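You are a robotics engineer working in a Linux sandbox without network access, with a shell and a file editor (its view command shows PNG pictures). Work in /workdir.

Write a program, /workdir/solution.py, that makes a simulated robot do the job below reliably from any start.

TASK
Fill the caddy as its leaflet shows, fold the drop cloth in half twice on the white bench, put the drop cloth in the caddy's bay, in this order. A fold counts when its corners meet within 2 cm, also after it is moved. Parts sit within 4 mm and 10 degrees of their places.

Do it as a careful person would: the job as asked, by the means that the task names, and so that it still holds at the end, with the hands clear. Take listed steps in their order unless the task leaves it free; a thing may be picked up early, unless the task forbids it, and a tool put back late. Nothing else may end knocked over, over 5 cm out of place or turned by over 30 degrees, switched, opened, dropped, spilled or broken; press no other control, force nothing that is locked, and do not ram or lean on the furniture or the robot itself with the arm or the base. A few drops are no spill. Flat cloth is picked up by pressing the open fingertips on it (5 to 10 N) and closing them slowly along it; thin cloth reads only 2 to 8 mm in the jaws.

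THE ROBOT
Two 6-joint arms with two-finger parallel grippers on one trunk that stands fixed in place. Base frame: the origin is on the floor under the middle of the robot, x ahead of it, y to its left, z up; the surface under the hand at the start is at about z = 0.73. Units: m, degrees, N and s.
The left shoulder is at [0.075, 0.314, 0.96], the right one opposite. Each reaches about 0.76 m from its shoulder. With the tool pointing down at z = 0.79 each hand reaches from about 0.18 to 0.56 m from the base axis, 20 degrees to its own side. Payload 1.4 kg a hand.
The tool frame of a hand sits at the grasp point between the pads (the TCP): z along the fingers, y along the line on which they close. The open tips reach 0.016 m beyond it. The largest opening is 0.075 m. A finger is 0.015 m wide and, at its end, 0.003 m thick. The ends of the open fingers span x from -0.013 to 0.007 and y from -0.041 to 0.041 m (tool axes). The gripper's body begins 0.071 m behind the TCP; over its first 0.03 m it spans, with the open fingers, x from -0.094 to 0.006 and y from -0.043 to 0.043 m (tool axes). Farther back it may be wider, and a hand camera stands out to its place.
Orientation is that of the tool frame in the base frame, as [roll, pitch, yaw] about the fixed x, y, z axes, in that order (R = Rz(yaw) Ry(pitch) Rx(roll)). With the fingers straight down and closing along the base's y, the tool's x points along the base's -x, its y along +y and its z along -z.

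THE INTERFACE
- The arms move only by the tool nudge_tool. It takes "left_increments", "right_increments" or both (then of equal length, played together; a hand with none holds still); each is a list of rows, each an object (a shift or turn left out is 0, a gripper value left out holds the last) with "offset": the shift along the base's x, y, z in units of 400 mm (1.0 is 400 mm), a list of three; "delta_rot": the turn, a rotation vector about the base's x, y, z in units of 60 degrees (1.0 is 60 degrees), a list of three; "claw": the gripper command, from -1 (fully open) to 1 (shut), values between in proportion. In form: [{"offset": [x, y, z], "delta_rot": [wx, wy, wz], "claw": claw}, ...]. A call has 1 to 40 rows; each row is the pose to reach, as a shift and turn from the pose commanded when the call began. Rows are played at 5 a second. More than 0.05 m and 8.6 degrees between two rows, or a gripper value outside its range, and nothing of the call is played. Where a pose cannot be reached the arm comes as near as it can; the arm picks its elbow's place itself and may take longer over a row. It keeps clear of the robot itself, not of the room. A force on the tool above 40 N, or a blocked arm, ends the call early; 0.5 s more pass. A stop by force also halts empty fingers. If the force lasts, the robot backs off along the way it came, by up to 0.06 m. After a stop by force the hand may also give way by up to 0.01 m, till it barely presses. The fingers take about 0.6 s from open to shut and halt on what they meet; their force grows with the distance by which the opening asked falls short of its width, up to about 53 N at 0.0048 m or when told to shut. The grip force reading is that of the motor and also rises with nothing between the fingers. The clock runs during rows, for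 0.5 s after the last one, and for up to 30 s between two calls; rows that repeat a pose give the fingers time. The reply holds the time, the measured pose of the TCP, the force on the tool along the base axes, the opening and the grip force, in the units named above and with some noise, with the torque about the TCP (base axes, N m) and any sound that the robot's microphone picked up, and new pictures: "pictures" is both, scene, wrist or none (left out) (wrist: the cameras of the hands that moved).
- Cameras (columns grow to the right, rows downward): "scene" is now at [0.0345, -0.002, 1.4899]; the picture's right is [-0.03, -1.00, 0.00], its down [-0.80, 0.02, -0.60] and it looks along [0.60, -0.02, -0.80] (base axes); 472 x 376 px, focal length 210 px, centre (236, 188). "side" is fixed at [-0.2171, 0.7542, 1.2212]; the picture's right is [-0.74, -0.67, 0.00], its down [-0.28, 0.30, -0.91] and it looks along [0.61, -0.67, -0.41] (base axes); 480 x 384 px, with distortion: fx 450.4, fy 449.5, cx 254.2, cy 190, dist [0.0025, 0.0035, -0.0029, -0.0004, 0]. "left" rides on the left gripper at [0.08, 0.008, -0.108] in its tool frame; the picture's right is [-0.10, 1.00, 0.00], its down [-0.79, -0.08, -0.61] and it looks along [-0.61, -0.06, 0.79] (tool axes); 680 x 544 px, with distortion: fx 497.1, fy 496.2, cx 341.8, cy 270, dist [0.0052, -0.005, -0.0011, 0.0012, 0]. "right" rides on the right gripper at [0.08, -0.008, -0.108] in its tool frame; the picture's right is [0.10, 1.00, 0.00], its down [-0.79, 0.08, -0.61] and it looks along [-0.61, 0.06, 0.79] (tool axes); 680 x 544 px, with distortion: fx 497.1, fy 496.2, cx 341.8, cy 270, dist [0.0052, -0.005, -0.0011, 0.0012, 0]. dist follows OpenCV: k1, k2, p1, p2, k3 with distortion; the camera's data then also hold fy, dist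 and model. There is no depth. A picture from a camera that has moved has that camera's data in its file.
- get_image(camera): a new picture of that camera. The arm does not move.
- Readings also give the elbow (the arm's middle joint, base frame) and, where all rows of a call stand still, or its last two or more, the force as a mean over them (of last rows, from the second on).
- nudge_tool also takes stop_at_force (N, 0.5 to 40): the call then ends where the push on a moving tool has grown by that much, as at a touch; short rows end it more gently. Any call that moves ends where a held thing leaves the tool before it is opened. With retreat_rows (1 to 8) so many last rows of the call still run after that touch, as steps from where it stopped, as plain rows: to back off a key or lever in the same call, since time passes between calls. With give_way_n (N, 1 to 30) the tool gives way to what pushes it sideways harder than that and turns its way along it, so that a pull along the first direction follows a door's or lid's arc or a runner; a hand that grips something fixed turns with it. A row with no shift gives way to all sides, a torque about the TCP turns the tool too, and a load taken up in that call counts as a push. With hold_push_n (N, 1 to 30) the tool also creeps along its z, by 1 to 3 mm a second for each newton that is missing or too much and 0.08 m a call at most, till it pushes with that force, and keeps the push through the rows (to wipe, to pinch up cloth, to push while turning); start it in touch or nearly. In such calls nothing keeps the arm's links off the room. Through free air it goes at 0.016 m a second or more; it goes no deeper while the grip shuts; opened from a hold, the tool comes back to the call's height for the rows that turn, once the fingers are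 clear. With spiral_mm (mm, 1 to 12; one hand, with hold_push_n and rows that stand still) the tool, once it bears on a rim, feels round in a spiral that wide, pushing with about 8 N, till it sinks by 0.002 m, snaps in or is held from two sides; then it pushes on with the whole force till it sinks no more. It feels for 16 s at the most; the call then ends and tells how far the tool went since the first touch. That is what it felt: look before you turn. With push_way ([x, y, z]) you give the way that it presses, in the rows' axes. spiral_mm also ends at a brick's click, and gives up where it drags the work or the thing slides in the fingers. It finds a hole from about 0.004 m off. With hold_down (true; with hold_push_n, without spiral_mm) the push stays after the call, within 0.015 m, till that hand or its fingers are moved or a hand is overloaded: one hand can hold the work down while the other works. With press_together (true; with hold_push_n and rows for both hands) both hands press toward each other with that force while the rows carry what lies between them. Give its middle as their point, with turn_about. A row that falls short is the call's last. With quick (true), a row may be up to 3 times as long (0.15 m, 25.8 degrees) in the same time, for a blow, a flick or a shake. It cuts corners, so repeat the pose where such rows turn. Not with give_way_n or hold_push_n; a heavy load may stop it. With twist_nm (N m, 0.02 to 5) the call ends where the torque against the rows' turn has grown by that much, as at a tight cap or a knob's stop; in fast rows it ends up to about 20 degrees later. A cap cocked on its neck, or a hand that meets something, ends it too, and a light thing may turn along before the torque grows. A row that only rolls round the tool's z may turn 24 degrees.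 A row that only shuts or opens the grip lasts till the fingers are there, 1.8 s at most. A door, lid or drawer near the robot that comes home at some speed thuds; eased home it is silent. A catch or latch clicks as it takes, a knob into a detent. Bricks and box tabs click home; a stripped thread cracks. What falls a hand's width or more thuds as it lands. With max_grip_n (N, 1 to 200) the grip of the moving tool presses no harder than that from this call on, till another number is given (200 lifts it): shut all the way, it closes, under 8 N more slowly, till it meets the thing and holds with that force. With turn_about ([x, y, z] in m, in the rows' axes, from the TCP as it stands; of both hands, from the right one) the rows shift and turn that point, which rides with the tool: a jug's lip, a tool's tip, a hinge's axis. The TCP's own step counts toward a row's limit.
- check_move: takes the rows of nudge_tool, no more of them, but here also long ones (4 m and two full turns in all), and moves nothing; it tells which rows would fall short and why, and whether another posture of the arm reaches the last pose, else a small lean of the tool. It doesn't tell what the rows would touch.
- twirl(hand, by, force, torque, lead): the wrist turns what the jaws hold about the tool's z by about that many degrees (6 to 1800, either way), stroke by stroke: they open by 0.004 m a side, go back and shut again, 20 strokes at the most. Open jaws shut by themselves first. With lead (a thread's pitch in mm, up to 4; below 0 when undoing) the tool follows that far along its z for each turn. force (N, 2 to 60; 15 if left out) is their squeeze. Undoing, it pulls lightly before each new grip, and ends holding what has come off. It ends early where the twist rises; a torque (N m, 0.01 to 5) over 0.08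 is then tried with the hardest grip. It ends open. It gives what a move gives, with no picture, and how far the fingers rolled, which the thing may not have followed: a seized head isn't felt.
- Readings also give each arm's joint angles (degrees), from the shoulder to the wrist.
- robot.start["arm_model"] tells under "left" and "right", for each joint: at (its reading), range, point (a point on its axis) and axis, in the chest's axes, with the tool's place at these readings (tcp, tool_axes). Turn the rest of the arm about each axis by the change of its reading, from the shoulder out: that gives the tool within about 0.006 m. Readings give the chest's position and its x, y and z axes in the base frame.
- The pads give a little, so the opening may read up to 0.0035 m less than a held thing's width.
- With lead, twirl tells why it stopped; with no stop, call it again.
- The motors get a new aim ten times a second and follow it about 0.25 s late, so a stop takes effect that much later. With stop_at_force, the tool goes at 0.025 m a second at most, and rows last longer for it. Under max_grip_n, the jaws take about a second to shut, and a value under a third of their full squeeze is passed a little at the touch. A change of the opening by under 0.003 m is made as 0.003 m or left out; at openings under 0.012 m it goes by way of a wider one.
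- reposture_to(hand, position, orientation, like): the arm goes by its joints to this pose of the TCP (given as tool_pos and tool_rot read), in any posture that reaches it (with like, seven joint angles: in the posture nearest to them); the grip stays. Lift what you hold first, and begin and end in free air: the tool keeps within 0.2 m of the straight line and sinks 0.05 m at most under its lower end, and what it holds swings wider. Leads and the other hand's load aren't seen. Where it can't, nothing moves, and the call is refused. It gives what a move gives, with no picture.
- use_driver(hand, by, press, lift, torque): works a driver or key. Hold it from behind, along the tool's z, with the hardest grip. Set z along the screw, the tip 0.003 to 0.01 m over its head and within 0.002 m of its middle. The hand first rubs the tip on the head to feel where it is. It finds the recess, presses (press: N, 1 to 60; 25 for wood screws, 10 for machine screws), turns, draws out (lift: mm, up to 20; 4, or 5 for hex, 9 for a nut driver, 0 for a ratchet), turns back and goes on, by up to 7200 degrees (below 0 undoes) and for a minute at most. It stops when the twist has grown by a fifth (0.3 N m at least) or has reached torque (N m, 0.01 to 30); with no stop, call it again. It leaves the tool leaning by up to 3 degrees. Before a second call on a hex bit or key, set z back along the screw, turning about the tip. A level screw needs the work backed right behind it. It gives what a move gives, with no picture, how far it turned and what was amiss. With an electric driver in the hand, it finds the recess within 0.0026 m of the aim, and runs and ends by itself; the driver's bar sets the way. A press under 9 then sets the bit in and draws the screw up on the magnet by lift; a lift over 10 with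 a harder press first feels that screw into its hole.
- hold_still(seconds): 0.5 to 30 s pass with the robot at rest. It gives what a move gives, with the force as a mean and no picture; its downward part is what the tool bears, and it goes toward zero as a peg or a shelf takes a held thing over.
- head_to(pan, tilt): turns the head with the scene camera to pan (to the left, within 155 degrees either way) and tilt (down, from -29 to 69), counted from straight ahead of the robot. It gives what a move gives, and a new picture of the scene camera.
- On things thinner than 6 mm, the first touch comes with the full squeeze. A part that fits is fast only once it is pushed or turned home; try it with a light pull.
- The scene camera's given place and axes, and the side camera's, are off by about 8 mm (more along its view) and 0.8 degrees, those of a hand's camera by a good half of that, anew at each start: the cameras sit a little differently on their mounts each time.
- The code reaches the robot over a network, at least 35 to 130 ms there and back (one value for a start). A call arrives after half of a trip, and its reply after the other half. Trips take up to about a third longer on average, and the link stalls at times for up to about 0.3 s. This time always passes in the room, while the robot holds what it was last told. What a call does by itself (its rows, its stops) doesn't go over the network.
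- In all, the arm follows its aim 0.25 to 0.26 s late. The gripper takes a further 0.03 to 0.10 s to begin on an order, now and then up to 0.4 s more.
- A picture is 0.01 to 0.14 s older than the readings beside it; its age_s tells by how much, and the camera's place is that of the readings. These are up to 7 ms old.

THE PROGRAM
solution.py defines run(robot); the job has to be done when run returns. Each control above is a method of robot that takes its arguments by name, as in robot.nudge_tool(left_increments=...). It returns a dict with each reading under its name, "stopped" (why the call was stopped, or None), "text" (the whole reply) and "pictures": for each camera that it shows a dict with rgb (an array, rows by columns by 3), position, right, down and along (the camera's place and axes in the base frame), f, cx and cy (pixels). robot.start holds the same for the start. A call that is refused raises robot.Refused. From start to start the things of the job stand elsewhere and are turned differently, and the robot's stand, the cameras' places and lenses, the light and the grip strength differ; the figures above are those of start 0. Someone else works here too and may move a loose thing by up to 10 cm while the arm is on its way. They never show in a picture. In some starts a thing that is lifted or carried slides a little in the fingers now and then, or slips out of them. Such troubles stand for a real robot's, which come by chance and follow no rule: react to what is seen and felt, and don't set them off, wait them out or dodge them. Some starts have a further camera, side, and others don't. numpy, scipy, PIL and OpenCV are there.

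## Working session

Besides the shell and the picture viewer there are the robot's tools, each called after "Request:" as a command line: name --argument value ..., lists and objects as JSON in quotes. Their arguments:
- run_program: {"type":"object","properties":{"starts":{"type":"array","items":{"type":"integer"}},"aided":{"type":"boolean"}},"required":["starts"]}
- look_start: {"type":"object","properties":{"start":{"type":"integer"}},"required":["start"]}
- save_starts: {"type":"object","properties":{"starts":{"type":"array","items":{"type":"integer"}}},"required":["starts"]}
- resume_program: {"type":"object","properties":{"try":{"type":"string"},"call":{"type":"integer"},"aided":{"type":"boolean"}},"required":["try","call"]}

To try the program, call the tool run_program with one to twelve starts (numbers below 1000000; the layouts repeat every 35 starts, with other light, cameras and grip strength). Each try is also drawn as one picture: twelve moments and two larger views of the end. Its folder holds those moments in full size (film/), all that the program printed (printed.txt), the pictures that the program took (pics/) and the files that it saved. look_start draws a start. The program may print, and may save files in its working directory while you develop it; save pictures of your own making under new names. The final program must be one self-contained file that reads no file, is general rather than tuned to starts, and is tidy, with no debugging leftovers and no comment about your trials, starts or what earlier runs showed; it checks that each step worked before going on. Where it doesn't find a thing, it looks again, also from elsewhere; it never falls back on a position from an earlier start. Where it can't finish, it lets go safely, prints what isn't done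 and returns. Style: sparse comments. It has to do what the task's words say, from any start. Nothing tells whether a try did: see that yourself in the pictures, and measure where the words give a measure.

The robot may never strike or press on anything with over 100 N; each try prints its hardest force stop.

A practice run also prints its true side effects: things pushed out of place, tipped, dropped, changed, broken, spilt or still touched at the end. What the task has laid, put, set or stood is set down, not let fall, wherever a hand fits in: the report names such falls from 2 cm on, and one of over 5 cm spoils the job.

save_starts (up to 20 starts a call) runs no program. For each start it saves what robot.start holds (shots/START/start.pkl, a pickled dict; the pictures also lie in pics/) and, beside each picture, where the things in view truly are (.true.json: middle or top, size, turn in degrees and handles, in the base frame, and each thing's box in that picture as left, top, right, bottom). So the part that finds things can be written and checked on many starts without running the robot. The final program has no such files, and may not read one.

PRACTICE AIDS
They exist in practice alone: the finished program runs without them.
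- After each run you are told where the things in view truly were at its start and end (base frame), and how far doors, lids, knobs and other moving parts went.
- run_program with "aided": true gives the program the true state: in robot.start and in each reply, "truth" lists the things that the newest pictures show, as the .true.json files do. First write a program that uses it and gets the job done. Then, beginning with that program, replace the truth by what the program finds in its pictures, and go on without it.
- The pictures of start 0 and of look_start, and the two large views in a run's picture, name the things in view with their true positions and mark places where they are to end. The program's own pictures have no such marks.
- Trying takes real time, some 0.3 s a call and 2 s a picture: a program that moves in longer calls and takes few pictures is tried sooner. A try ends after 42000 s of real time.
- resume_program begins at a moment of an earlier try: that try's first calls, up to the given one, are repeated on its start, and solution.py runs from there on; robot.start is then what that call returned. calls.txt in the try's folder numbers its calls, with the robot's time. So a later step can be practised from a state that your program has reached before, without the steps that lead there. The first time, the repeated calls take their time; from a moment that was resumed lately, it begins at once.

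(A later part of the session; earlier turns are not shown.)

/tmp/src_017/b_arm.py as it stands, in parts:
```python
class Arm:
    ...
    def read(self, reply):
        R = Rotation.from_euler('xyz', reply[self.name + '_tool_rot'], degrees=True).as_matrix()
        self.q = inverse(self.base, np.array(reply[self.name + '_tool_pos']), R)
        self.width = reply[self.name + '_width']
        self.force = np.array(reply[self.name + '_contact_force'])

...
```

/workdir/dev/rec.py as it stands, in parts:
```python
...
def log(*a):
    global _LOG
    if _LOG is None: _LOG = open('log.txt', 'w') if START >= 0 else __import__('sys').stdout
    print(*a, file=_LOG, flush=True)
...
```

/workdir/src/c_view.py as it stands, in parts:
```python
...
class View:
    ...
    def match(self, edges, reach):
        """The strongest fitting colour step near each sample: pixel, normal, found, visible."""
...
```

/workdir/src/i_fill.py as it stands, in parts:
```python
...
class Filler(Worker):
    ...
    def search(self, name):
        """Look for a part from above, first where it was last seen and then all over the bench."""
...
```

```bash
cd /workdir && for s in 1 2 3 5 7 8 12 13 15 16; do echo "== $s"; grep -E ">>|Error|Trouble:" runs/025_start$s/log.txt | grep -v "pressed off\|bay cost" | cut -c1-170; done
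```

```text
== 1
   >> FOLD1 [[-6,0],[-1,0]]
   >> nipped left w 0.0048 z 6 stops 0
   >> B (0.042, 12, False, 0.012) top [20,17] bottom [19,17] now [[-7,-1],[-1,0]]
   >> smoothed [[-6,0],[-1,0]] lengths [297,297]
   >> nipped left w 0.0048 z 5 stops 1
   >> B (0.042, 12, False, 0.012) top [16,20] bottom [15,20] now [[-7,-1],[-1,0]]
   >> nipped right w 0.0019 z 5 stops 0
   >> FOLD2 17 [[11,2,-2],[-5,0,4],[-6,-1,2],[1,-1,-2]] z 1
   >> K [[9,11,1],[11,-5,7],[12,-6,5],[12,1,1]] left tip [21,133,13] w 0.0038
   >> flap (np.float64(55.0), 0.004, 0.016, 0.02, 42) L 136 20 [[2,0,9],[-4,-17,16],[-5,-19,13],[0,-9,7]]
   >> astride [[2,0,9],[-4,-17,16],[-5,-19,13],[0,-9,7]] tip [27,-1,16]
   >> HELD 11 w 0.0042 [[22,5,-9],[20,-3,-16],[23,1,-15],[24,3,-10]]
   >> hang w 0.0042 11 [[-1,-4,-5],[-2,3,4],[2,3,2],[2,-1,-3]] z 255
   >> laid w 0.0038 15 [[-1,-3,-7],[4,1,7],[-2,3,2],[-1,-2,-4]] z 15
   >> BENCH got 47 16 [[0,2,-9],[2,1,7],[-1,-2,5],[-1,-2,-3]] z 8
   >> hang w 0.0038 20 [[0,-8,-9],[-3,6,6],[2,3,3],[2,0,-2]] z 308
   >> laid w 0.0042 15 [[8,4,-1],[-4,-5,0],[-4,-3,1],[0,4,-1]] z 26
   >> BAY got 33 12 [[6,1,4],[-2,-4,-3],[-3,-1,-2],[-1,4,1]] z 7
   >> in bay [[-52,-66,14],[-60,-71,7],[-62,-67,8],[-59,-63,11]]
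== 2
   >> FOLD1 [[-2,3],[-4,3]]
   >> nipped left w 0.0022 z 6 stops 0
   >> B (0.046, 12, True, 0.012) top [23,17] bottom [2,4] now [[-16,-19],[-12,16]]
   >> smoothed [[-16,-17],[-12,16]] lengths [264,297]
   >> nipped left w 0.0031 z 7 stops 0
   >> B (0.046, 12, True, 0.012) top [21,14] bottom [21,14] now [[-15,-16],[-12,16]]
   >> nipped right w 0.0017 z 6 stops 0
   >> FOLD2 35 [[10,4,-9],[-2,4,6],[-16,-5,12],[8,-3,-9]] z 1
   >> K [[-9,24,1],[-9,12,16],[1,-2,22],[-2,22,1]] left tip [8,134,12] w 0.0031
   >> flap (np.float64(45.0), 0.004, 0.014, 0.018, 42) L 122 35 [[3,9,2],[-1,4,18],[-9,-18,20],[9,4,1]]
   >> astride [[3,9,2],[-1,4,17],[-10,-18,19],[9,3,1]] tip [38,0,20]
   >> HELD 33 w 0.0039 [[37,7,-11],[29,-12,-25],[45,-24,-20],[33,1,-6]]
   >> hang w 0.0039 58 [[9,-17,-4],[-13,12,12],[-15,26,-2],[20,-21,-5]] z 252
   >> laid w 0.0039 37 [[0,9,-11],[9,3,19],[-10,-6,10],[2,-6,-16]] z 1
   >> BENCH got 44 35 [[5,7,-7],[7,12,13],[-8,-6,5],[-3,-13,-9]] z 1
   >> hang w 0.0039 55 [[-8,-17,0],[-4,17,16],[18,24,0],[-6,-24,-17]] z 300
   >> laid w 0.0039 53 [[12,17,19],[14,-31,-4],[-14,2,-13],[-12,11,-3]] z 12
   >> BAY got 33 52 [[1,3,4],[18,-30,-5],[-11,12,-5],[-7,15,6]] z 7
   >> in bay [[-69,-33,16],[-52,-66,7],[-81,-25,7],[-77,-22,18]]
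== 3
   >> FOLD1 [[-4,2],[-5,3]]
   >> nipped left w 0.0029 z 5 stops 1
   >> B (0.046, 9, False, 0.014) top [23,18] bottom [21,17] now [[-6,0],[-4,4]]
   >> nipped right w 0.0026 z 3 stops 1
   >> FOLD2 26 [[15,5,-2],[-3,1,3],[-10,-3,2],[-2,-3,-2]] z 1
   >> K [[-3,18,1],[2,0,6],[6,-7,5],[6,1,1]] left tip [22,136,16] w 0.0026
   >> flap (np.float64(55.0), 0.014, 0.02, 0.022, 48) L 137 26 [[-4,-2,18],[-7,-24,26],[-7,-27,20],[-3,-19,15]]
   >> astride [[-5,-3,18],[-6,-24,26],[-6,-27,21],[-3,-19,16]] tip [30,-2,22]
   >> HELD 19 w 0.0044 [[24,12,-23],[24,-5,-28],[29,-7,-24],[29,8,-17]]
   >> hang w 0.0044 16 [[6,2,1],[-5,-5,5],[-7,-1,-1],[5,4,-5]] z 248
   >> laid w 0.0044 20 [[-1,6,-10],[5,0,7],[-1,-4,7],[-4,-1,-6]] z 26
   >> BENCH got 45 16 [[-2,3,-6],[7,3,6],[-1,-4,5],[-4,-2,-6]] z 25
   >> hang w 0.0039 20 [[0,9,-6],[6,-1,8],[-1,-8,5],[-4,1,-6]] z 320
   >> laid w 0.0039 18 [[4,6,2],[0,-9,2],[-6,-6,-3],[1,9,-3]] z 47
   >> BAY got 17 20 [[3,5,4],[1,-11,-3],[-5,-2,-3],[0,8,2]] z 7
   >> in bay [[-69,-95,14],[-71,-110,7],[-77,-102,7],[-72,-91,12]]
== 5
   >> FOLD1 [[-6,2],[-4,1]]
   >> nipped left w 0.0033 z 5 stops 0
   >> B (0.043, 15, True, 0.011) top [21,16] bottom [17,16] now [[-8,-1],[-4,0]]
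   >> nipped right w 0.0023 z 5 stops 0
   >> FOLD2 13 [[6,3,-3],[-5,2,3],[-4,-2,1],[4,-2,-1]] z 1
   >> K [[1,10,1],[1,-1,7],[5,0,5],[5,8,3]] left tip [12,137,15] w 0.003
   >> flap (np.float64(45.0), 0.012, 0.018, 0.02, 48) L 136 14 [[4,4,8],[0,-4,16],[-2,-9,10],[4,-2,8]]
   >> astride [[4,4,8],[0,-4,16],[-2,-9,10],[4,-2,8]] tip [36,-1,23]
   >> HELD 22 w 0.0046 [[31,18,-12],[29,-2,-23],[34,3,-20],[33,7,-11]]
   >> hang w 0.0046 17 [[8,4,-2],[-3,-4,8],[-6,-1,-2],[0,1,-5]] z 241
   >> laid w 0.0046 26 [[-1,5,-12],[6,-1,13],[-3,-4,4],[-3,0,-7]] z 15
   >> BENCH got 45 24 [[-1,2,-11],[7,3,12],[-3,-2,4],[-3,-2,-6]] z 8
   >> hang w 0.0040 32 [[18,-5,0],[-7,-5,8],[-13,2,2],[2,8,-10]] z 312
   >> laid w 0.0040 37 [[18,-8,5],[-12,-6,-1],[-15,5,-5],[9,9,1]] z 45
   >> BAY got 19 41 [[17,-11,14],[-9,-6,-13],[-9,7,-12],[1,11,11]] z 7
   >> in bay [[-52,-93,34],[-78,-88,7],[-78,-75,8],[-67,-71,31]]
== 7
   >> FOLD1 [[-7,-1],[-3,0]]
   >> nipped left w 0.0061 z 8 stops 0
   >> B (0.044, 9, True, 0.015) top [17,19] bottom [17,19] now [[-7,-1],[-3,0]]
   >> nipped right w 0.0029 z 11 stops 0
   >> FOLD2 16 [[11,-1,-2],[-2,7,2],[-5,0,1],[-4,-6,-2]] z 1
   >> K [[22,8,1],[14,-5,5],[20,-8,4],[26,-8,1]] left tip [28,129,14] w 0.0035
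   >> flap (np.float64(55.0), 0.004, 0.016, 0.02, 42) L 135 15 [[-2,-6,5],[-11,-14,15],[-10,-17,9],[-4,-19,4]]
   >> astride [[-2,-9,11],[-9,-20,23],[-9,-21,15],[-3,-20,8]] tip [34,1,21]
   >> HELD 23 w 0.0048 [[28,14,-16],[27,-5,-29],[32,-8,-22],[33,-5,-13]]
   >> hang w 0.0048 23 [[3,-10,-4],[-9,5,9],[0,6,1],[5,0,-7]] z 245
   >> laid w 0.0048 23 [[-1,5,-12],[4,5,10],[-1,-4,6],[-2,-6,-4]] z 16
   >> BENCH got 47 21 [[0,-1,-9],[4,5,11],[-2,-1,4],[-2,-3,-5]] z 12
   >> hang w 0.0048 23 [[3,-6,-10],[-6,-1,11],[-1,5,5],[4,2,-5]] z 304
   >> laid w 0.0051 22 [[7,10,0],[0,-10,4],[-3,-4,0],[-3,5,-2]] z 37
   >> BAY got 28 21 [[5,5,5],[-1,-13,-3],[-3,-1,-2],[-1,8,0]] z 7
   >> in bay [[-66,-77,15],[-72,-94,7],[-75,-82,8],[-72,-73,10]]
== 8
   >> FOLD1 [[-5,2],[-4,2]]
   >> nipped left w 0.003 z 6 stops 0
   >> B (0.042, 12, False, 0.012) top [15,22] bottom [14,22] now [[-6,0],[-2,1]]
   >> nipped right w 0.0018 z 5 stops 0
   >> FOLD2 20 [[13,2,-2],[-4,-1,3],[-6,-2,0],[-3,1,-2]] z 1
   >> K [[-6,18,1],[-3,1,6],[-2,-2,3],[-5,2,1]] left tip [20,133,16] w 0.003
   >> flap (np.float64(45.0), 0.004, 0.014, 0.018, 42) L 133 23 [[6,11,4],[2,-5,14],[-2,-10,8],[-1,-3,6]]
   >> astride [[6,11,4],[2,-5,13],[-2,-10,8],[-1,-3,6]] tip [36,0,19]
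   >> HELD 21 w 0.0046 [[29,11,-7],[25,-6,-18],[32,-7,-18],[34,-1,-16]]
   >> hang w 0.0046 17 [[-2,-5,-9],[-7,3,5],[4,2,3],[4,0,2]] z 248
   >> laid w 0.0046 17 [[2,-5,-8],[6,2,7],[-4,1,2],[-4,3,0]] z 17
   >> BENCH got 47 18 [[3,-2,-9],[5,1,8],[-4,-1,2],[-4,2,0]] z 5
   >> hang w 0.0039 16 [[1,0,-9],[7,-1,6],[-4,-1,1],[-4,3,3]] z 312
   >> laid w 0.0039 18 [[0,3,-10],[8,-3,5],[-4,-2,2],[-4,2,2]] z 29
   >> BAY got 22 14 [[3,-3,-3],[7,4,3],[-5,-3,0],[-5,1,-1]] z 7
   >> in bay [[71,-68,7],[67,-75,13],[78,-68,10],[78,-72,9]]
== 12
   >> FOLD1 [[-7,3],[-4,1]]
   >> nipped left w 0.0028 z 8 stops 0
   >> B (0.046, 12, True, 0.012) top [22,41] bottom [22,25] now [[-7,3],[-7,17]]
   >> smoothed [[-6,2],[-8,15]] lengths [283,296]
   >> nipped left w 0.0022 z 6 stops 0
   >> B (0.046, 12, True, 0.012) top [17,20] bottom [18,24] now [[-7,3],[-4,11]]
   >> nipped right w 0.0 z 3 stops 0
<run_path>.Trouble: lost
== 13
   >> FOLD1 [[-7,2],[-3,1]]
   >> nipped left w 0.0027 z 4 stops 0
   >> B (0.046, 9, False, 0.014) top [21,19] bottom [19,19] now [[-6,-1],[-2,1]]
   >> nipped right w 0.0018 z 13 stops 0
   >> FOLD2 25 [[16,2,-2],[-2,2,2],[-9,1,1],[-5,-4,-1]] z 1
   >> K [[7,21,1],[7,3,5],[8,-4,4],[13,-1,2]] left tip [18,135,12] w 0.0027
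   >> flap (np.float64(45.0), 0.012, 0.018, 0.02, 48) L 134 27 [[8,6,14],[-1,-13,29],[-6,-16,22],[1,-14,14]]
   >> astride [[8,6,14],[-1,-12,29],[-7,-16,21],[1,-14,14]] tip [29,0,17]
   >> HELD 19 w 0.0045 [[14,4,-13],[9,1,-28],[20,2,-26],[21,3,-14]]
   >> hang w 0.0040 19 [[5,-3,-5],[0,-2,11],[-5,4,3],[0,1,-8]] z 247
   >> laid w 0.0040 19 [[1,-5,-6],[6,9,5],[-4,2,5],[-3,-6,-3]] z 29
   >> BENCH got 45 19 [[-1,-4,-7],[8,7,3],[-2,1,6],[-5,-5,-3]] z 25
   >> hang w 0.0040 19 [[-2,0,-7],[6,-8,5],[1,3,5],[-5,5,-4]] z 314
   >> laid w 0.0040 15 [[2,-1,-7],[4,4,5],[-2,2,5],[-4,-4,-4]] z 45
   >> BAY got 28 15 [[2,-3,-3],[4,6,3],[-1,3,1],[-5,-6,-1]] z 7
   >> in bay [[-53,98,7],[-51,107,13],[-56,105,11],[-59,95,9]]
== 15
   >> FOLD1 [[-6,2],[-3,1]]
   >> nipped left w 0.0023 z 7 stops 0
   >> B (0.043, 15, True, 0.011) top [24,14] bottom [16,13] now [[-8,-6],[-4,2]]
   >> smoothed [[-10,-5],[-4,2]] lengths [291,297]
   >> nipped left w 0.0023 z 6 stops 1
   >> B (0.043, 15, True, 0.011) top [14,17] bottom [12,17] now [[-9,-7],[-4,2]]
   >> nipped right w 0.0027 z 7 stops 0
   >> FOLD2 106 [[-10,28,-1],[-17,31,1],[-38,-24,3],[66,-35,-1]] z 1
<run_path>.Trouble: fold 2 too bad
== 16
   >> FOLD1 [[-7,3],[-4,3]]
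   >> nipped left w 0.0032 z 5 stops 0
   >> B (0.044, 9, True, 0.015) top [18,20] bottom [16,16] now [[-7,1],[-4,7]]
   >> nipped right w 0.0011 z 1 stops 0
   >> FOLD2 25 [[9,11,-1],[-9,-4,2],[-11,-3,-3],[11,-5,1]] z 1
   >> K [[-35,-41,3],[-20,-59,6],[-21,-61,1],[-19,-40,5]] left tip [14,-23,131] w 0.0031
<run_path>.Trouble: no way
```

```bash
cd /workdir && for s in 1 2 3 5 7 8 12 13 15 16; do echo "== $s"; grep -E ">> (pressed off|B |nipped left)" runs/025_start$s/log.txt | cut -c1-170 | tr -s ' ' | tr '\n' ' ' | sed 's/>> pressed/\n pressed/g'; echo; done; cat dev/x16.py; for d in runs/024_start*; do echo "== $d"; grep -E ">>" $d/log.txt | cut -c1-200 | grep -v FOLD1; done
```

```text
== 1
 
 pressed off [1,0,2] slope 0 lean 25  >> nipped left w 0.0048 z 6 stops 0  >> B (0.042, 12, False, 0.012) top [20,17] bottom [19,17] now [[-7,-1],[-1,0]]  
 pressed off [1,0,2] slope 0 lean 25  >> nipped left w 0.0048 z 5 stops 1  >> B (0.042, 12, False, 0.012) top [16,20] bottom [15,20] now [[-7,-1],[-1,0]]  
 pressed off [-1,0,0] slope 0 lean 25 
== 2
 
 pressed off [1,1,1] slope 0 lean 25  >> nipped left w 0.0022 z 6 stops 0  >> B (0.046, 12, True, 0.012) top [23,17] bottom [2,4] now [[-16,-19],[-12,16]]  
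 pressed off [-3,1,1] slope 0 lean 25  >> nipped left w 0.0031 z 7 stops 0  >> B (0.046, 12, True, 0.012) top [21,14] bottom [21,14] now [[-15,-16],[-12,16]]  
 pressed off [-1,2,-1] slope 0 lean 25 
== 3
 
 pressed off [-1,0,1] slope 0 lean 25  >> nipped left w 0.0029 z 5 stops 1  >> B (0.046, 9, False, 0.014) top [23,18] bottom [21,17] now [[-6,0],[-4,4]]  
 pressed off [1,3,-2] slope 0 lean 25 
== 5
 
 pressed off [0,0,1] slope 0 lean 25  >> nipped left w 0.0033 z 5 stops 0  >> B (0.043, 15, True, 0.011) top [21,16] bottom [17,16] now [[-8,-1],[-4,0]]  
 pressed off [-1,1,-2] slope 0 lean 25 
== 7
 
 pressed off [3,0,1] slope 0 lean 26  >> nipped left w 0.0061 z 8 stops 0  >> B (0.044, 9, True, 0.015) top [17,19] bottom [17,19] now [[-7,-1],[-3,0]]  
 pressed off [-1,0,3] slope 0 lean 25 
== 8
 
 pressed off [1,0,2] slope 0 lean 25  >> nipped left w 0.003 z 6 stops 0  >> B (0.042, 12, False, 0.012) top [15,22] bottom [14,22] now [[-6,0],[-2,1]]  
 pressed off [0,0,0] slope 0 lean 25 
== 12
 
 pressed off [-1,1,1] slope 0 lean 25  >> nipped left w 0.0028 z 8 stops 0  >> B (0.046, 12, True, 0.012) top [22,41] bottom [22,25] now [[-7,3],[-7,17]]  
 pressed off [2,0,1] slope 0 lean 25  >> nipped left w 0.0022 z 6 stops 0  >> B (0.046, 12, True, 0.012) top [17,20] bottom [18,24] now [[-7,3],[-4,11]]  
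 pressed off [0,3,0] slope 0 lean 25 
== 13
 
 pressed off [0,0,0] slope 0 lean 25  >> nipped left w 0.0027 z 4 stops 0  >> B (0.046, 9, False, 0.014) top [21,19] bottom [19,19] now [[-6,-1],[-2,1]]  
 pressed off [0,-3,-1] slope 0 lean 25 
== 15
 
 pressed off [-3,-1,0] slope 0 lean 24  >> nipped left w 0.0023 z 7 stops 0  >> B (0.043, 15, True, 0.011) top [24,14] bottom [16,13] now [[-8,-6],[-4,2]]  
 pressed off [-1,1,0] slope 0 lean 25  >> nipped left w 0.0023 z 6 stops 1  >> B (0.043, 15, True, 0.011) top [14,17] bottom [12,17] now [[-9,-7],[-4,2]]  
 pressed off [0,2,0] slope 0 lean 25 
== 16
 
 pressed off [1,0,0] slope 0 lean 25  >> nipped left w 0.0032 z 5 stops 0  >> B (0.044, 9, True, 0.015) top [18,20] bottom [16,16] now [[-7,1],[-4,7]]  
 pressed off [0,0,-2] slope 0 lean 22 
exec(open('/workdir/dev/xs.py').read())
def first(w, c1=-52):
    sh = w.world.sheet; hx, hy = Sheet.HALF; ex, ey = sh.frame[1].T[:2]; w.park(*w.arms); low, high = room(w)
    C = np.array([max(CX, sh.place[0] - .075), np.clip(0, low + .19, max(high - .18, low + .19)), BENCH]); way = level(radians(c1))
    pinch(w, [Nip(a, sh.world([0, a.side * (hy - .016), .001]), bearing(-a.side * ey), .042, 15) for a in w.arms])
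    drape(w, w.arms, hx - .014, C + way * .085, way, radians(c1) - sh.place[2], 35, lead=.04, drag=.03)
    c = show(w, 'FOLD1', ('side', 'scene')); side = np.cross(UP, way); log('   >> FOLD1', ints([(c[0] - c[3]) @ np.c_[way, side], (c[1] - c[2]) @ np.c_[way, side]]))
    if fake(w): c = np.array([C - .1 * way + s * .147 * side for s in (1, -1, -1, 1)])
    return c
CX = .405
COMBOS = [(f, o) for f in (4, 9, 15, 22) for o in (.03, .042)]
def run(robot):
    w = setup(robot); t0 = time.time(); w.robot.head_to(pan=0, tilt=60); k = (1, 2, 3, 5, 7, 8, 12, 13, 15, 16).index(START)
    try:
        c = first(w); a = w.left; w.park(w.right)
        for j in range(3):
            side = unit((c[0] + c[3] - c[1] - c[2]) * [1, 1, 0]); way = np.cross(side, UP); L, R = (c[0] + c[3]) / 2, (c[1] + c[2]) / 2
            at = at_height(((L + R) / 2, L - .063 * side, R + .063 * side)[j], BENCH + .002); n = 3 * k + j
            force, opening = COMBOS[(n + n // 24) % 8]; lean = (25, 3)[n // 8 % 2]; inset = (.009, .016)[(n // 2 + n // 8) % 2]
            try: pinch(w, [Nip(a, at + inset * way, bearing(way), opening, lean)], force)
            except Trouble as t: log('   >> skipped', t); continue
            d = show(w, 'pinched', ('side', 'scene')); m = (d - c) @ side * [-1, 1, 1, -1]; x = (d - c) @ way
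            log('   >> TRIAL', j, 'F', force, 'o', ints(opening), 'lean %.0f' % np.degrees(np.arccos(-a.pose()[1][2, 2])), 'inset', ints(inset), 'w %.1f' % (1000 * a.width), 'top', ints(m[[0, 1]]), 'bottom', ints(m[[3, 2]]), 'x', ints(x))
            p, Rr = a.pose(); w.grip({a: .016}, 2); w.move({a: a.line([(p - .04 * Rr[:, 2], Rr)])}, .4, pictures='wrist')
            if not fake(w): c = show(w, 'free', ('side', 'scene'))
    except Exception: log(traceback.format_exc()); print('ERR')
    finally: log('real %.0f sim %.0f' % (time.time() - t0, w.reply['time']))
== runs/024_start1
   >> TRIAL 0 F 4 o 30 lean 26 inset 9 w 1.6 top [18,19] bottom [0,5] x [-18,-13,-6,-3]
   >> TRIAL 1 F 4 o 42 lean 26 inset 9 w 2.6 top [30,11] bottom [18,13] x [-9,-8,-11,-11]
   >> TRIAL 2 F 9 o 30 lean 26 inset 16 w 2.2 top [-5,15] bottom [-4,5] x [0,3,0,0]
== runs/024_start12
   >> TRIAL 0 F 9 o 30 lean 26 inset 16 w 2.0 top [20,18] bottom [5,4] x [-12,-12,-3,-3]
   >> TRIAL 1 F 9 o 42 lean 26 inset 16 w 3.4 top [21,12] bottom [16,18] x [-4,-12,-14,-7]
   >> TRIAL 2 F 15 o 30 lean 25 inset 9 w 2.0 top [-1,16] bottom [-1,12] x [1,2,-2,0]
== runs/024_start13
   >> TRIAL 0 F 15 o 42 lean 25 inset 9 w 6.5 top [18,19] bottom [17,19] x [-12,-11,-11,-11]
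   >> TRIAL 1 F 22 o 30 lean 26 inset 16 w 2.0 top [30,3] bottom [5,2] x [-11,-3,-3,-6]
   >> TRIAL 2 F 22 o 42 lean 26 inset 16 w 5.5 top [-3,20] bottom [-2,6] x [-1,-3,-2,-1]
== runs/024_start15
   >> TRIAL 0 F 4 o 42 lean 4 inset 16 w 3.0 top [22,20] bottom [20,17] x [-17,-15,-16,-16]
   >> TRIAL 1 F 9 o 30 lean 3 inset 16 w 7.2 top [28,-2] bottom [6,-3] x [-9,0,1,-4]
   >> TRIAL 2 F 9 o 42 lean 3 inset 9 w 2.3 top [-4,20] bottom [-1,5] x [-1,-2,-2,0]
== runs/024_start16
   >> TRIAL 0 F 15 o 30 lean 3 inset 9 w 0.8 top [4,7] bottom [2,6] x [-5,-4,-4,-2]
   >> TRIAL 1 F 15 o 42 lean 3 inset 16 w 2.2 top [32,11] bottom [23,10] x [-17,-8,-8,-12]
   >> TRIAL 2 F 22 o 30 lean 3 inset 16 w 7.1 top [-3,11] bottom [-4,7] x [-7,-5,-4,-1]
== runs/024_start2
   >> TRIAL 0 F 9 o 42 lean 26 inset 16 w 4.2 top [18,18] bottom [13,21] x [-10,-14,-18,-9]
   >> TRIAL 1 F 15 o 30 lean 26 inset 9 w 1.7 top [25,-3] bottom [9,-3] x [-7,1,1,-2]
   >> TRIAL 2 F 15 o 42 lean 26 inset 9 w 6.2 top [-3,20] bottom [-1,21] x [-1,-3,-3,-2]
== runs/024_start3
   >> TRIAL 0 F 22 o 30 lean 24 inset 16 w 7.8 top [13,34] bottom [7,6] x [-11,-21,-6,-5]
   >> TRIAL 1 F 22 o 42 lean 25 inset 16 w 2.3 top [16,7] bottom [17,13] x [-9,-9,-11,-13]
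   >> TRIAL 2 F 4 o 30 lean 3 inset 16 w 0.0 top [-1,-2] bottom [0,1] x [0,1,-1,0]
== runs/024_start5
   >> TRIAL 0 F 4 o 42 lean 4 inset 16 w 2.6 top [21,18] bottom [20,5] x [-17,-15,-9,-16]
   >> TRIAL 1 F 9 o 30 lean 3 inset 9 w 0.0 top [2,0] bottom [2,0] x [-1,0,0,-2]
   >> TRIAL 2 F 9 o 42 lean 3 inset 9 w 2.3 top [4,14] bottom [4,15] x [-7,3,-8,-7]
== runs/024_start7
   >> TRIAL 0 F 15 o 30 lean 4 inset 16 w 1.6 top [17,18] bottom [14,17] x [-15,-15,-17,-13]
   >> TRIAL 1 F 15 o 42 lean 3 inset 16 w 2.2 top [25,26] bottom [17,0] x [-5,-10,-2,-2]
   >> TRIAL 2 F 22 o 30 lean 3 inset 9 w 0.0 top [-3,8] bottom [-2,6] x [0,1,-4,0]
== runs/024_start8
   >> TRIAL 0 F 22 o 42 lean 3 inset 9 w 2.3 top [21,22] bottom [18,18] x [-17,-17,-16,-16]
   >> TRIAL 1 F 4 o 30 lean 26 inset 9 w 1.8 top [25,-3] bottom [6,-1] x [-10,0,0,1]
   >> TRIAL 2 F 4 o 42 lean 26 inset 9 w 2.1 top [0,20] bottom [0,5] x [0,2,0,0]
```

```bash
cd /workdir && cat > /tmp/h.py <<'E'
import re,sys,numpy as np,ast
for s in (1,3,5,7,8,13,15,16):
    L=open(f'runs/025_start{s}/log.txt').read().split('\n');arcs=[l for l in L if 'CLOTH arc' in l][4:];ws=[l.split(' w ')[1].split()[0] for l in L if re.match(r'\d+ arc \d+ left',l)][4:]
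    print('==',s,ws)
    for l in arcs:
        c=np.array(ast.literal_eval(re.search(r'\[\[.*\]\]',l).group(0)));print('  ',l.split()[4],((c-c.mean(0))*1000).round().astype(int).tolist(),'z %.0f'%(1000*(c[:,2].mean()-.73)))
E
python /tmp/h.py; grep -n "" runs/025_start8/log.txt | sed -n 30,62p | cut -c1-200
```

```text
== 1 ['0.0048', '0.0038', '0.0038', '0.0038']
   139 [[4, 4, 1], [-3, -3, 2], [-4, -1, 0], [4, 1, -2]] z 14
   143 [[-1, 11, 0], [-3, -11, 3], [-2, -10, -1], [5, 8, -2]] z 18
   146 [[1, 13, 0], [-2, -9, 2], [-1, -7, 0], [2, 4, 0]] z 1
   149 [[1, 11, -2], [-2, -5, 4], [-1, -6, 2], [2, 1, -2]] z 3
== 3 ['0.0029', '0.0026', '0.0026', '0.0026']
   94 [[6, 9, 1], [-15, -9, 5], [1, -2, -4], [9, 2, -4]] z 19
   98 [[2, 18, 0], [-6, -9, 7], [-1, -11, -3], [5, 4, -5]] z 21
   101 [[2, 20, -1], [-5, -12, 0], [1, -8, 0], [3, 0, -1]] z 2
   105 [[-2, 16, -2], [-1, -3, 3], [1, -10, 2], [2, -2, -2]] z 3
== 5 ['0.0033', '0.0030', '0.0030', '0.0030']
   86 [[7, 8, 2], [-5, -2, 2], [-3, -4, -2], [2, -1, -3]] z 19
   90 [[-2, 10, 2], [-2, -5, 2], [1, -4, -1], [3, 0, -2]] z 18
   92 [[-1, 8, -1], [-5, -10, -1], [2, -2, 4], [3, 5, 0]] z 2
   96 [[0, 6, -3], [-3, -5, 3], [1, -5, 1], [3, 3, -1]] z 4
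== 7 ['0.0058', '0.0035', '0.0035', '0.0035']
   97 [[3, 8, 3], [-5, -2, 1], [-2, -5, -2], [3, -3, -3]] z 6
   101 [[1, 10, 2], [-4, -6, 3], [-1, -5, -1], [5, -1, -2]] z 16
   104 [[3, 15, -1], [-5, -6, 2], [-2, -5, 0], [5, -3, -1]] z 2
   107 [[4, 10, -2], [-7, 0, 2], [-2, -5, 1], [4, -6, -2]] z 3
== 8 ['0.0030', '0.0030', '0.0030', '0.0030']
   93 [[7, 8, 2], [-17, -11, 7], [4, -2, -6], [7, 5, -4]] z 14
   98 [[-4, 10, 0], [-2, -14, 9], [6, -1, -6], [-1, 6, -4]] z 23
   100 [[-1, 21, 0], [-1, -22, 0], [3, -1, 0], [-1, 2, 0]] z 1
   104 [[-1, 13, -2], [1, -3, 3], [2, -6, 0], [-1, -2, -2]] z 3
== 13 ['0.0027', '0.0027', '0.0027', '0.0027']
   84 [[11, 9, 2], [-9, -5, 5], [-9, -8, -2], [6, 3, -4]] z 26
   88 [[2, 18, 2], [-3, -13, 8], [-1, -16, -4], [2, 10, -4]] z 22
   91 [[6, 26, -1], [-7, -8, 1], [-2, -14, 0], [3, -5, -1]] z 2
   94 [[0, 16, -2], [-2, -2, 3], [-1, -9, 1], [3, -6, -1]] z 3
== 15 ['0.0023', '0.0023', '0.0023', '0.0023']
   129 [[-13, 24, 7], [-36, 6, 8], [-24, -27, -6], [73, -3, -8]] z 9
   133 [[-38, -8, 10], [-37, -15, 10], [-1, -17, -8], [76, 40, -10]] z 11
   136 [[-34, -10, 0], [-36, -13, 0], [-5, -19, 1], [73, 41, 0]] z 1
   140 [[-30, -1, -2], [-34, -7, 0], [14, -44, 3], [51, 53, -2]] z 3
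== 16 ['0.0032', '0.0031', '0.0031', '0.0031']
   89 [[11, 13, -1], [-9, -2, 2], [-11, -1, -4], [10, -12, 2]] z 22
   93 [[-2, 10, -3], [1, -5, 4], [-1, -7, -4], [1, 3, 3]] z 20
   95 [[-4, 23, -1], [3, -14, 3], [1, -18, -1], [0, 10, 0]] z 2
   96 [[-4, 22, -1], [2, -14, 2], [1, -18, -1], [1, 11, 0]] z 2
30:26 touched left p [0.3635 0.0941 0.7489] pitch 25.7 F [-1.7  1.8  5.5] w 0.0421 g 0.1 stop None
31:27 pressed left p [0.3621 0.0954 0.7474] pitch 25.2 F [ 0.5 -0.3 12.7] w 0.0421 g 0.0 stop None
32:   >> pressed off [1,0,2] slope 0 lean 25
33:28 closed left p [0.3635 0.096  0.7472] pitch 25.3 F [ 0.1 -0.1 14.2] w 0.0076 g 7.7 stop None
34:29 eased left p [0.3655 0.0942 0.7496] pitch 25.9 F [1.7 0.4 2.6] w 0.0030 g 46.8 stop None
35:   >> nipped left w 0.003 z 6 stops 0
36:   CLOTH B 31 t 64 [[0.454, 0.205, 0.733], [0.246, 0.049, 0.733], [0.246, 0.047, 0.732], [0.458, 0.2, 0.731]] 0.747 0.48
37:   >> B (0.042, 12, False, 0.012) top [15,22] bottom [14,22] now [[-6,0],[-2,1]]
38:   GAPS 0.000 0/0 | 0/0
39:   GAPS sidle 0.063 back 0.00
40:36 over right p [ 0.4694 -0.0379  0.7553] pitch 25.1 F [ 4.9  2.2 -2.3] w 0.0442 g 0.1 stop None
41:37 touched right p [ 0.47   -0.0391  0.7481] pitch 25.0 F [-3.8 -0.8  4.8] w 0.0442 g 0.1 stop None
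42:38 pressed right p [ 0.4694 -0.0393  0.7463] pitch 24.7 F [-2.9 -1.6 12.5] w 0.0442 g 0.1 stop None
43:   >> pressed off [0,0,0] slope 0 lean 25
44:39 closed right p [ 0.4705 -0.0385  0.7465] pitch 24.7 F [ 0.7  1.4 13.1] w 0.0071 g 8.3 stop None
45:40 eased right p [ 0.4693 -0.0378  0.7488] pitch 25.0 F [-4.3 -2.1  1.5] w 0.0018 g 46.0 stop None
46:   >> nipped right w 0.0018 z 5 stops 0
47:   GAPS SITE [ 0.34 -0.09] -7 ground 0.00 C 0.96 M 0.00
48:   GAPS 0.001 -10/10 -42/25 -35/24 -29/34 | 1/4 5/11 2/8 1/5
49:41 arc 4 right p [ 0.4647 -0.0384  0.8904] pitch 19.0 F [ 4.2  1.9 -1.4] w 0.0018 g 46.1 stop None
50:41 arc 4 left p [0.3608 0.0941 0.8933] pitch 30.6 F [-0.3 -1.  -3.1] w 0.0030 g 47.2 stop None
51:   CLOTH arc 42 t 93 [[0.364, 0.123, 0.746], [0.34, 0.104, 0.751], [0.361, 0.113, 0.738], [0.364, 0.12, 0.74]] 0.89 0.08
52:43 arc 7 right p [ 0.5074 -0.148   0.8971] pitch 0.2 F [8.2 4.4 1.4] w 0.0018 g 46.0 stop None
53:43 arc 7 left p [ 0.3457 -0.1239  0.8985] pitch 34.0 F [-3.1  7.4 -1.7] w 0.0030 g 47.1 stop None
54:   CLOTH arc 44 t 98 [[0.329, -0.1, 0.753], [0.331, -0.124, 0.762], [0.338, -0.111, 0.747], [0.332, -0.104, 0.749]] 0.897 0.09
55:45 arc 9 right p [ 0.5092 -0.1116  0.8554] pitch 2.6 F [-8.4 -5.9 -0.7] w 0.0018 g 45.5 stop None
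56:45 arc 9 left p [ 0.351  -0.0899  0.8549] pitch 31.8 F [ 3.4 -5.4 -0.2] w 0.0030 g 47.6 stop None
57:   CLOTH arc 46 t 100 [[0.325, -0.104, 0.731], [0.325, -0.147, 0.731], [0.329, -0.126, 0.731], [0.325, -0.123, 0.731]] 0.852 0.15
58:47 arc 13 right p [0.5315 0.0181 0.7612] pitch 10.1 F [1.4 0.1 2.4] w 0.0018 g 46.0 stop None
59:47 arc 13 left p [0.3712 0.0448 0.7586] pitch 35.4 F [-0.8 -0.2  4.2] w 0.0030 g 46.9 stop None
60:   CLOTH arc 48 t 104 [[0.338, -0.065, 0.731], [0.34, -0.081, 0.736], [0.341, -0.084, 0.733], [0.338, -0.08, 0.731]] 0.756 0.25
61:   CLOTH FOLD2 51 t 107 [[0.338, -0.064, 0.731], [0.339, -0.081, 0.736], [0.34, -0.084, 0.733], [0.337, -0.08, 0.731]] 0.756 0.25
62:   >> FOLD2 20 [[13,2,-2],[-4,-1,3],[-6,-2,0],[-3,1,-2]] z 1
```

```bash
cd /workdir && cat dev/bpics.py dev/sheet.py; grep -nE "over left|eased left|arc 4 left|arc 7 left|over right|eased right" runs/025_start15/log.txt | cut -c1-120; grep -nE "over left|eased left|arc 4 left|arc 7 left|over right|eased right" runs/025_start5/log.txt | cut -c1-120
```

```text
# bpics.py run starts.. : left wrist pictures before and after the first B pinch
exec(open('/workdir/dev/lib.py').read())
import re
run=sys.argv[1];ims=[]
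for s in sys.argv[2:]:
    C=calls(f'{run}_start{s}');L=open(f'/workdir/runs/{run}_start{s}/log.txt').read().split('>> FOLD1')[1]
    for tag in ('over left','eased left'):
        i=int(re.search(r'(\d+) '+tag,L).group(1));p=C[i][2]['pictures']['left']
        im=cv2.imdecode(p['rgb'],1)[...,::-1][60:360,100:580];im=cv2.resize(im,(400,250),interpolation=cv2.INTER_AREA).copy();cv2.putText(im,s,(4,16),0,.6,(0,0,255),2);ims.append(im)
n=4;ims+=[ims[0]*0]*(-len(ims)%n);cv2.imwrite('/tmp/s.png',np.vstack([np.hstack(ims[i:i+n]) for i in range(0,len(ims),n)]))
# sheet.py run cam calls... -> /tmp/s.png ; cam may be a list like side,left ; crop via env CROP=x0,y0,x1,y1 (side/scene), K scale
exec(open('/workdir/dev/lib.py').read())
run,cams=sys.argv[1],sys.argv[2].split(',');C=calls(run);want=[int(x) for x in sys.argv[3:]]
crop=[int(x) for x in os.environ['CROP'].split(',')] if 'CROP' in os.environ else None
W=int(os.environ.get('W',400));ims=[]
for i in want:
    for j in range(i,len(C)):
        p=C[j][2].get('pictures') or {}
        hit=[c for c in cams if c in p]
        if hit:
            for c in hit:
                im=cv2.imdecode(p[c]['rgb'],1)[...,::-1]
                if crop: im=im[crop[1]:crop[3],crop[0]:crop[2]]
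                im=cv2.resize(im,(W,int(W*im.shape[0]/im.shape[1])),interpolation=cv2.INTER_CUBIC if W>im.shape[1] else cv2.INTER_AREA).copy()
                cv2.putText(im,f'{j} {c}',(4,16),0,.5,(0,0,255),2);ims.append(im)
            break
n=int(os.environ.get('N',4));h=max(i.shape[0] for i in ims)
out=np.zeros((h*((len(ims)+n-1)//n),W*n,3),np.uint8)
for k,im in enumerate(ims): out[h*(k//n):h*(k//n)+im.shape[0],W*(k%n):W*(k%n+1)]=im
cv2.imwrite(os.environ.get('O','/tmp/s.png'),out)
2:6 over left p [0.4512 0.1675 0.7525] pitch 15.0 F [-0.6  0.7  2.8] w 0.0422 g 0.1 stop None
3:6 over right p [ 0.4519 -0.1008  0.7526] pitch 14.9 F [-0.5 -0.7  1.9] w 0.0422 g 0.1 stop None
11:10 eased left p [0.4505 0.1689 0.7475] pitch 14.9 F [-0.8  0.4  2.6] w 0.0023 g 45.7 stop None
12:10 eased right p [ 0.4536 -0.1018  0.7473] pitch 15.1 F [0.5 0.  2.1] w 0.0023 g 54.1 stop None
14:11 arc 4 left p [0.4498 0.1681 0.9532] pitch 13.0 F [-0.5  1.2 -2.5] w 0.0023 g 45.3 stop None
17:13 arc 7 left p [0.4095 0.2021 0.9536] pitch 6.9 F [ 5.7 -1.8  1.7] w 0.0023 g 45.8 stop None
29:28 over left p [0.3623 0.0677 0.755 ] pitch 24.7 F [ 2.4 -2.5 -3.6] w 0.0433 g 0.0 stop None
34:33 eased left p [0.3598 0.0682 0.7502] pitch 24.6 F [ 2.7 -1.3 -0.3] w 0.0023 g 53.8 stop None
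45:51 over left p [0.3614 0.0733 0.7547] pitch 25.0 F [1.  0.4 3.1] w 0.0429 g 0.1 stop None
52:58 eased left p [0.3603 0.0752 0.7493] pitch 26.2 F [0.6 0.2 1.6] w 0.0023 g 54.5 stop None
58:65 over right p [ 0.4614 -0.0668  0.7523] pitch 25.2 F [ 6.   3.6 -1.8] w 0.0437 g 0.2 stop None
63:70 eased right p [ 0.4699 -0.0688  0.7509] pitch 22.9 F [ 1.   1.1 -0.2] w 0.0027 g 53.6 stop None
68:71 arc 4 left p [0.3585 0.0767 0.8954] pitch 27.2 F [-0.3 -1.8 -4.3] w 0.0023 g 54.1 stop None
71:73 arc 7 left p [ 0.3373 -0.0517  0.8993] pitch 28.4 F [-1.9  6.6 -1.7] w 0.0023 g 54.0 stop None
2:6 over left p [0.4588 0.2557 0.7532] pitch 15.0 F [ 0.6 -0.7  2.4] w 0.0419 g 0.1 stop None
3:6 over right p [ 0.4539 -0.0118  0.7526] pitch 14.9 F [-6.5 -4.6  1.8] w 0.0419 g 0.0 stop None
11:10 eased left p [0.4578 0.2569 0.7482] pitch 14.9 F [0.4 0.2 2.1] w 0.0023 g 46.2 stop None
12:10 eased right p [ 0.4547 -0.0135  0.747 ] pitch 14.8 F [0.  0.3 0.9] w 0.0023 g 51.9 stop None
14:11 arc 4 left p [0.4573 0.2569 0.9526] pitch 10.6 F [ 1.   0.6 -3.2] w 0.0023 g 46.3 stop None
17:13 arc 7 left p [0.4109 0.2443 0.9565] pitch 6.0 F [ 4.6 -0.6  0.7] w 0.0023 g 45.6 stop None
29:28 over left p [0.3575 0.1112 0.7568] pitch 25.6 F [-0.5  0.9 -4. ] w 0.0432 g 0.0 stop None
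34:33 eased left p [0.353  0.1196 0.749 ] pitch 25.0 F [ 3.4 -2.3 -0.2] w 0.0033 g 52.1 stop None
40:38 over right p [ 0.4655 -0.0232  0.7564] pitch 24.9 F [-6.2 -3.3  1.7] w 0.0442 g 0.2 stop None
45:43 eased right p [ 0.4644 -0.0294  0.7483] pitch 23.6 F [-1.4  0.4 -0.1] w 0.0023 g 52.0 stop None
50:44 arc 4 left p [0.3517 0.1188 0.8985] pitch 25.5 F [ 0.1 -0.1 -3.8] w 0.0033 g 52.2 stop None
53:46 arc 7 left p [ 0.3504 -0.064   0.8994] pitch 24.2 F [-3.1  6.1 -1.8] w 0.0030 g 52.4 stop None
77:72 over right p [0.5472 0.063  0.9471] pitch 39.0 F [-1.8 -3.9  1. ] w 0.0046 g 13.1 stop None
95:80 over right p [ 0.4202 -0.4603  0.9538] pitch 47.3 F [0.  0.5 2.2] w 0.0040 g 52.4 stop None
```

```bash
cd /workdir && export OMP_NUM_THREADS=1 && CROP=140,100,560,400 W=480 N=3 O=/tmp/a.png python dev/sheet.py 025_start15 left 51 58 71 && CROP=140,100,560,400 W=480 N=3 O=/tmp/b.png python dev/sheet.py 025_start5 left 28 33 44 && CROP=140,100,560,400 W=480 N=3 O=/tmp/c.png python dev/sheet.py 025_start8 left 25 29 41 && python -c "
import cv2,numpy as np
cv2.imwrite('/tmp/s.png',np.vstack([cv2.imread(f'/tmp/{k}.png') for k in 'abc']))"
```

```text
(no output)
```

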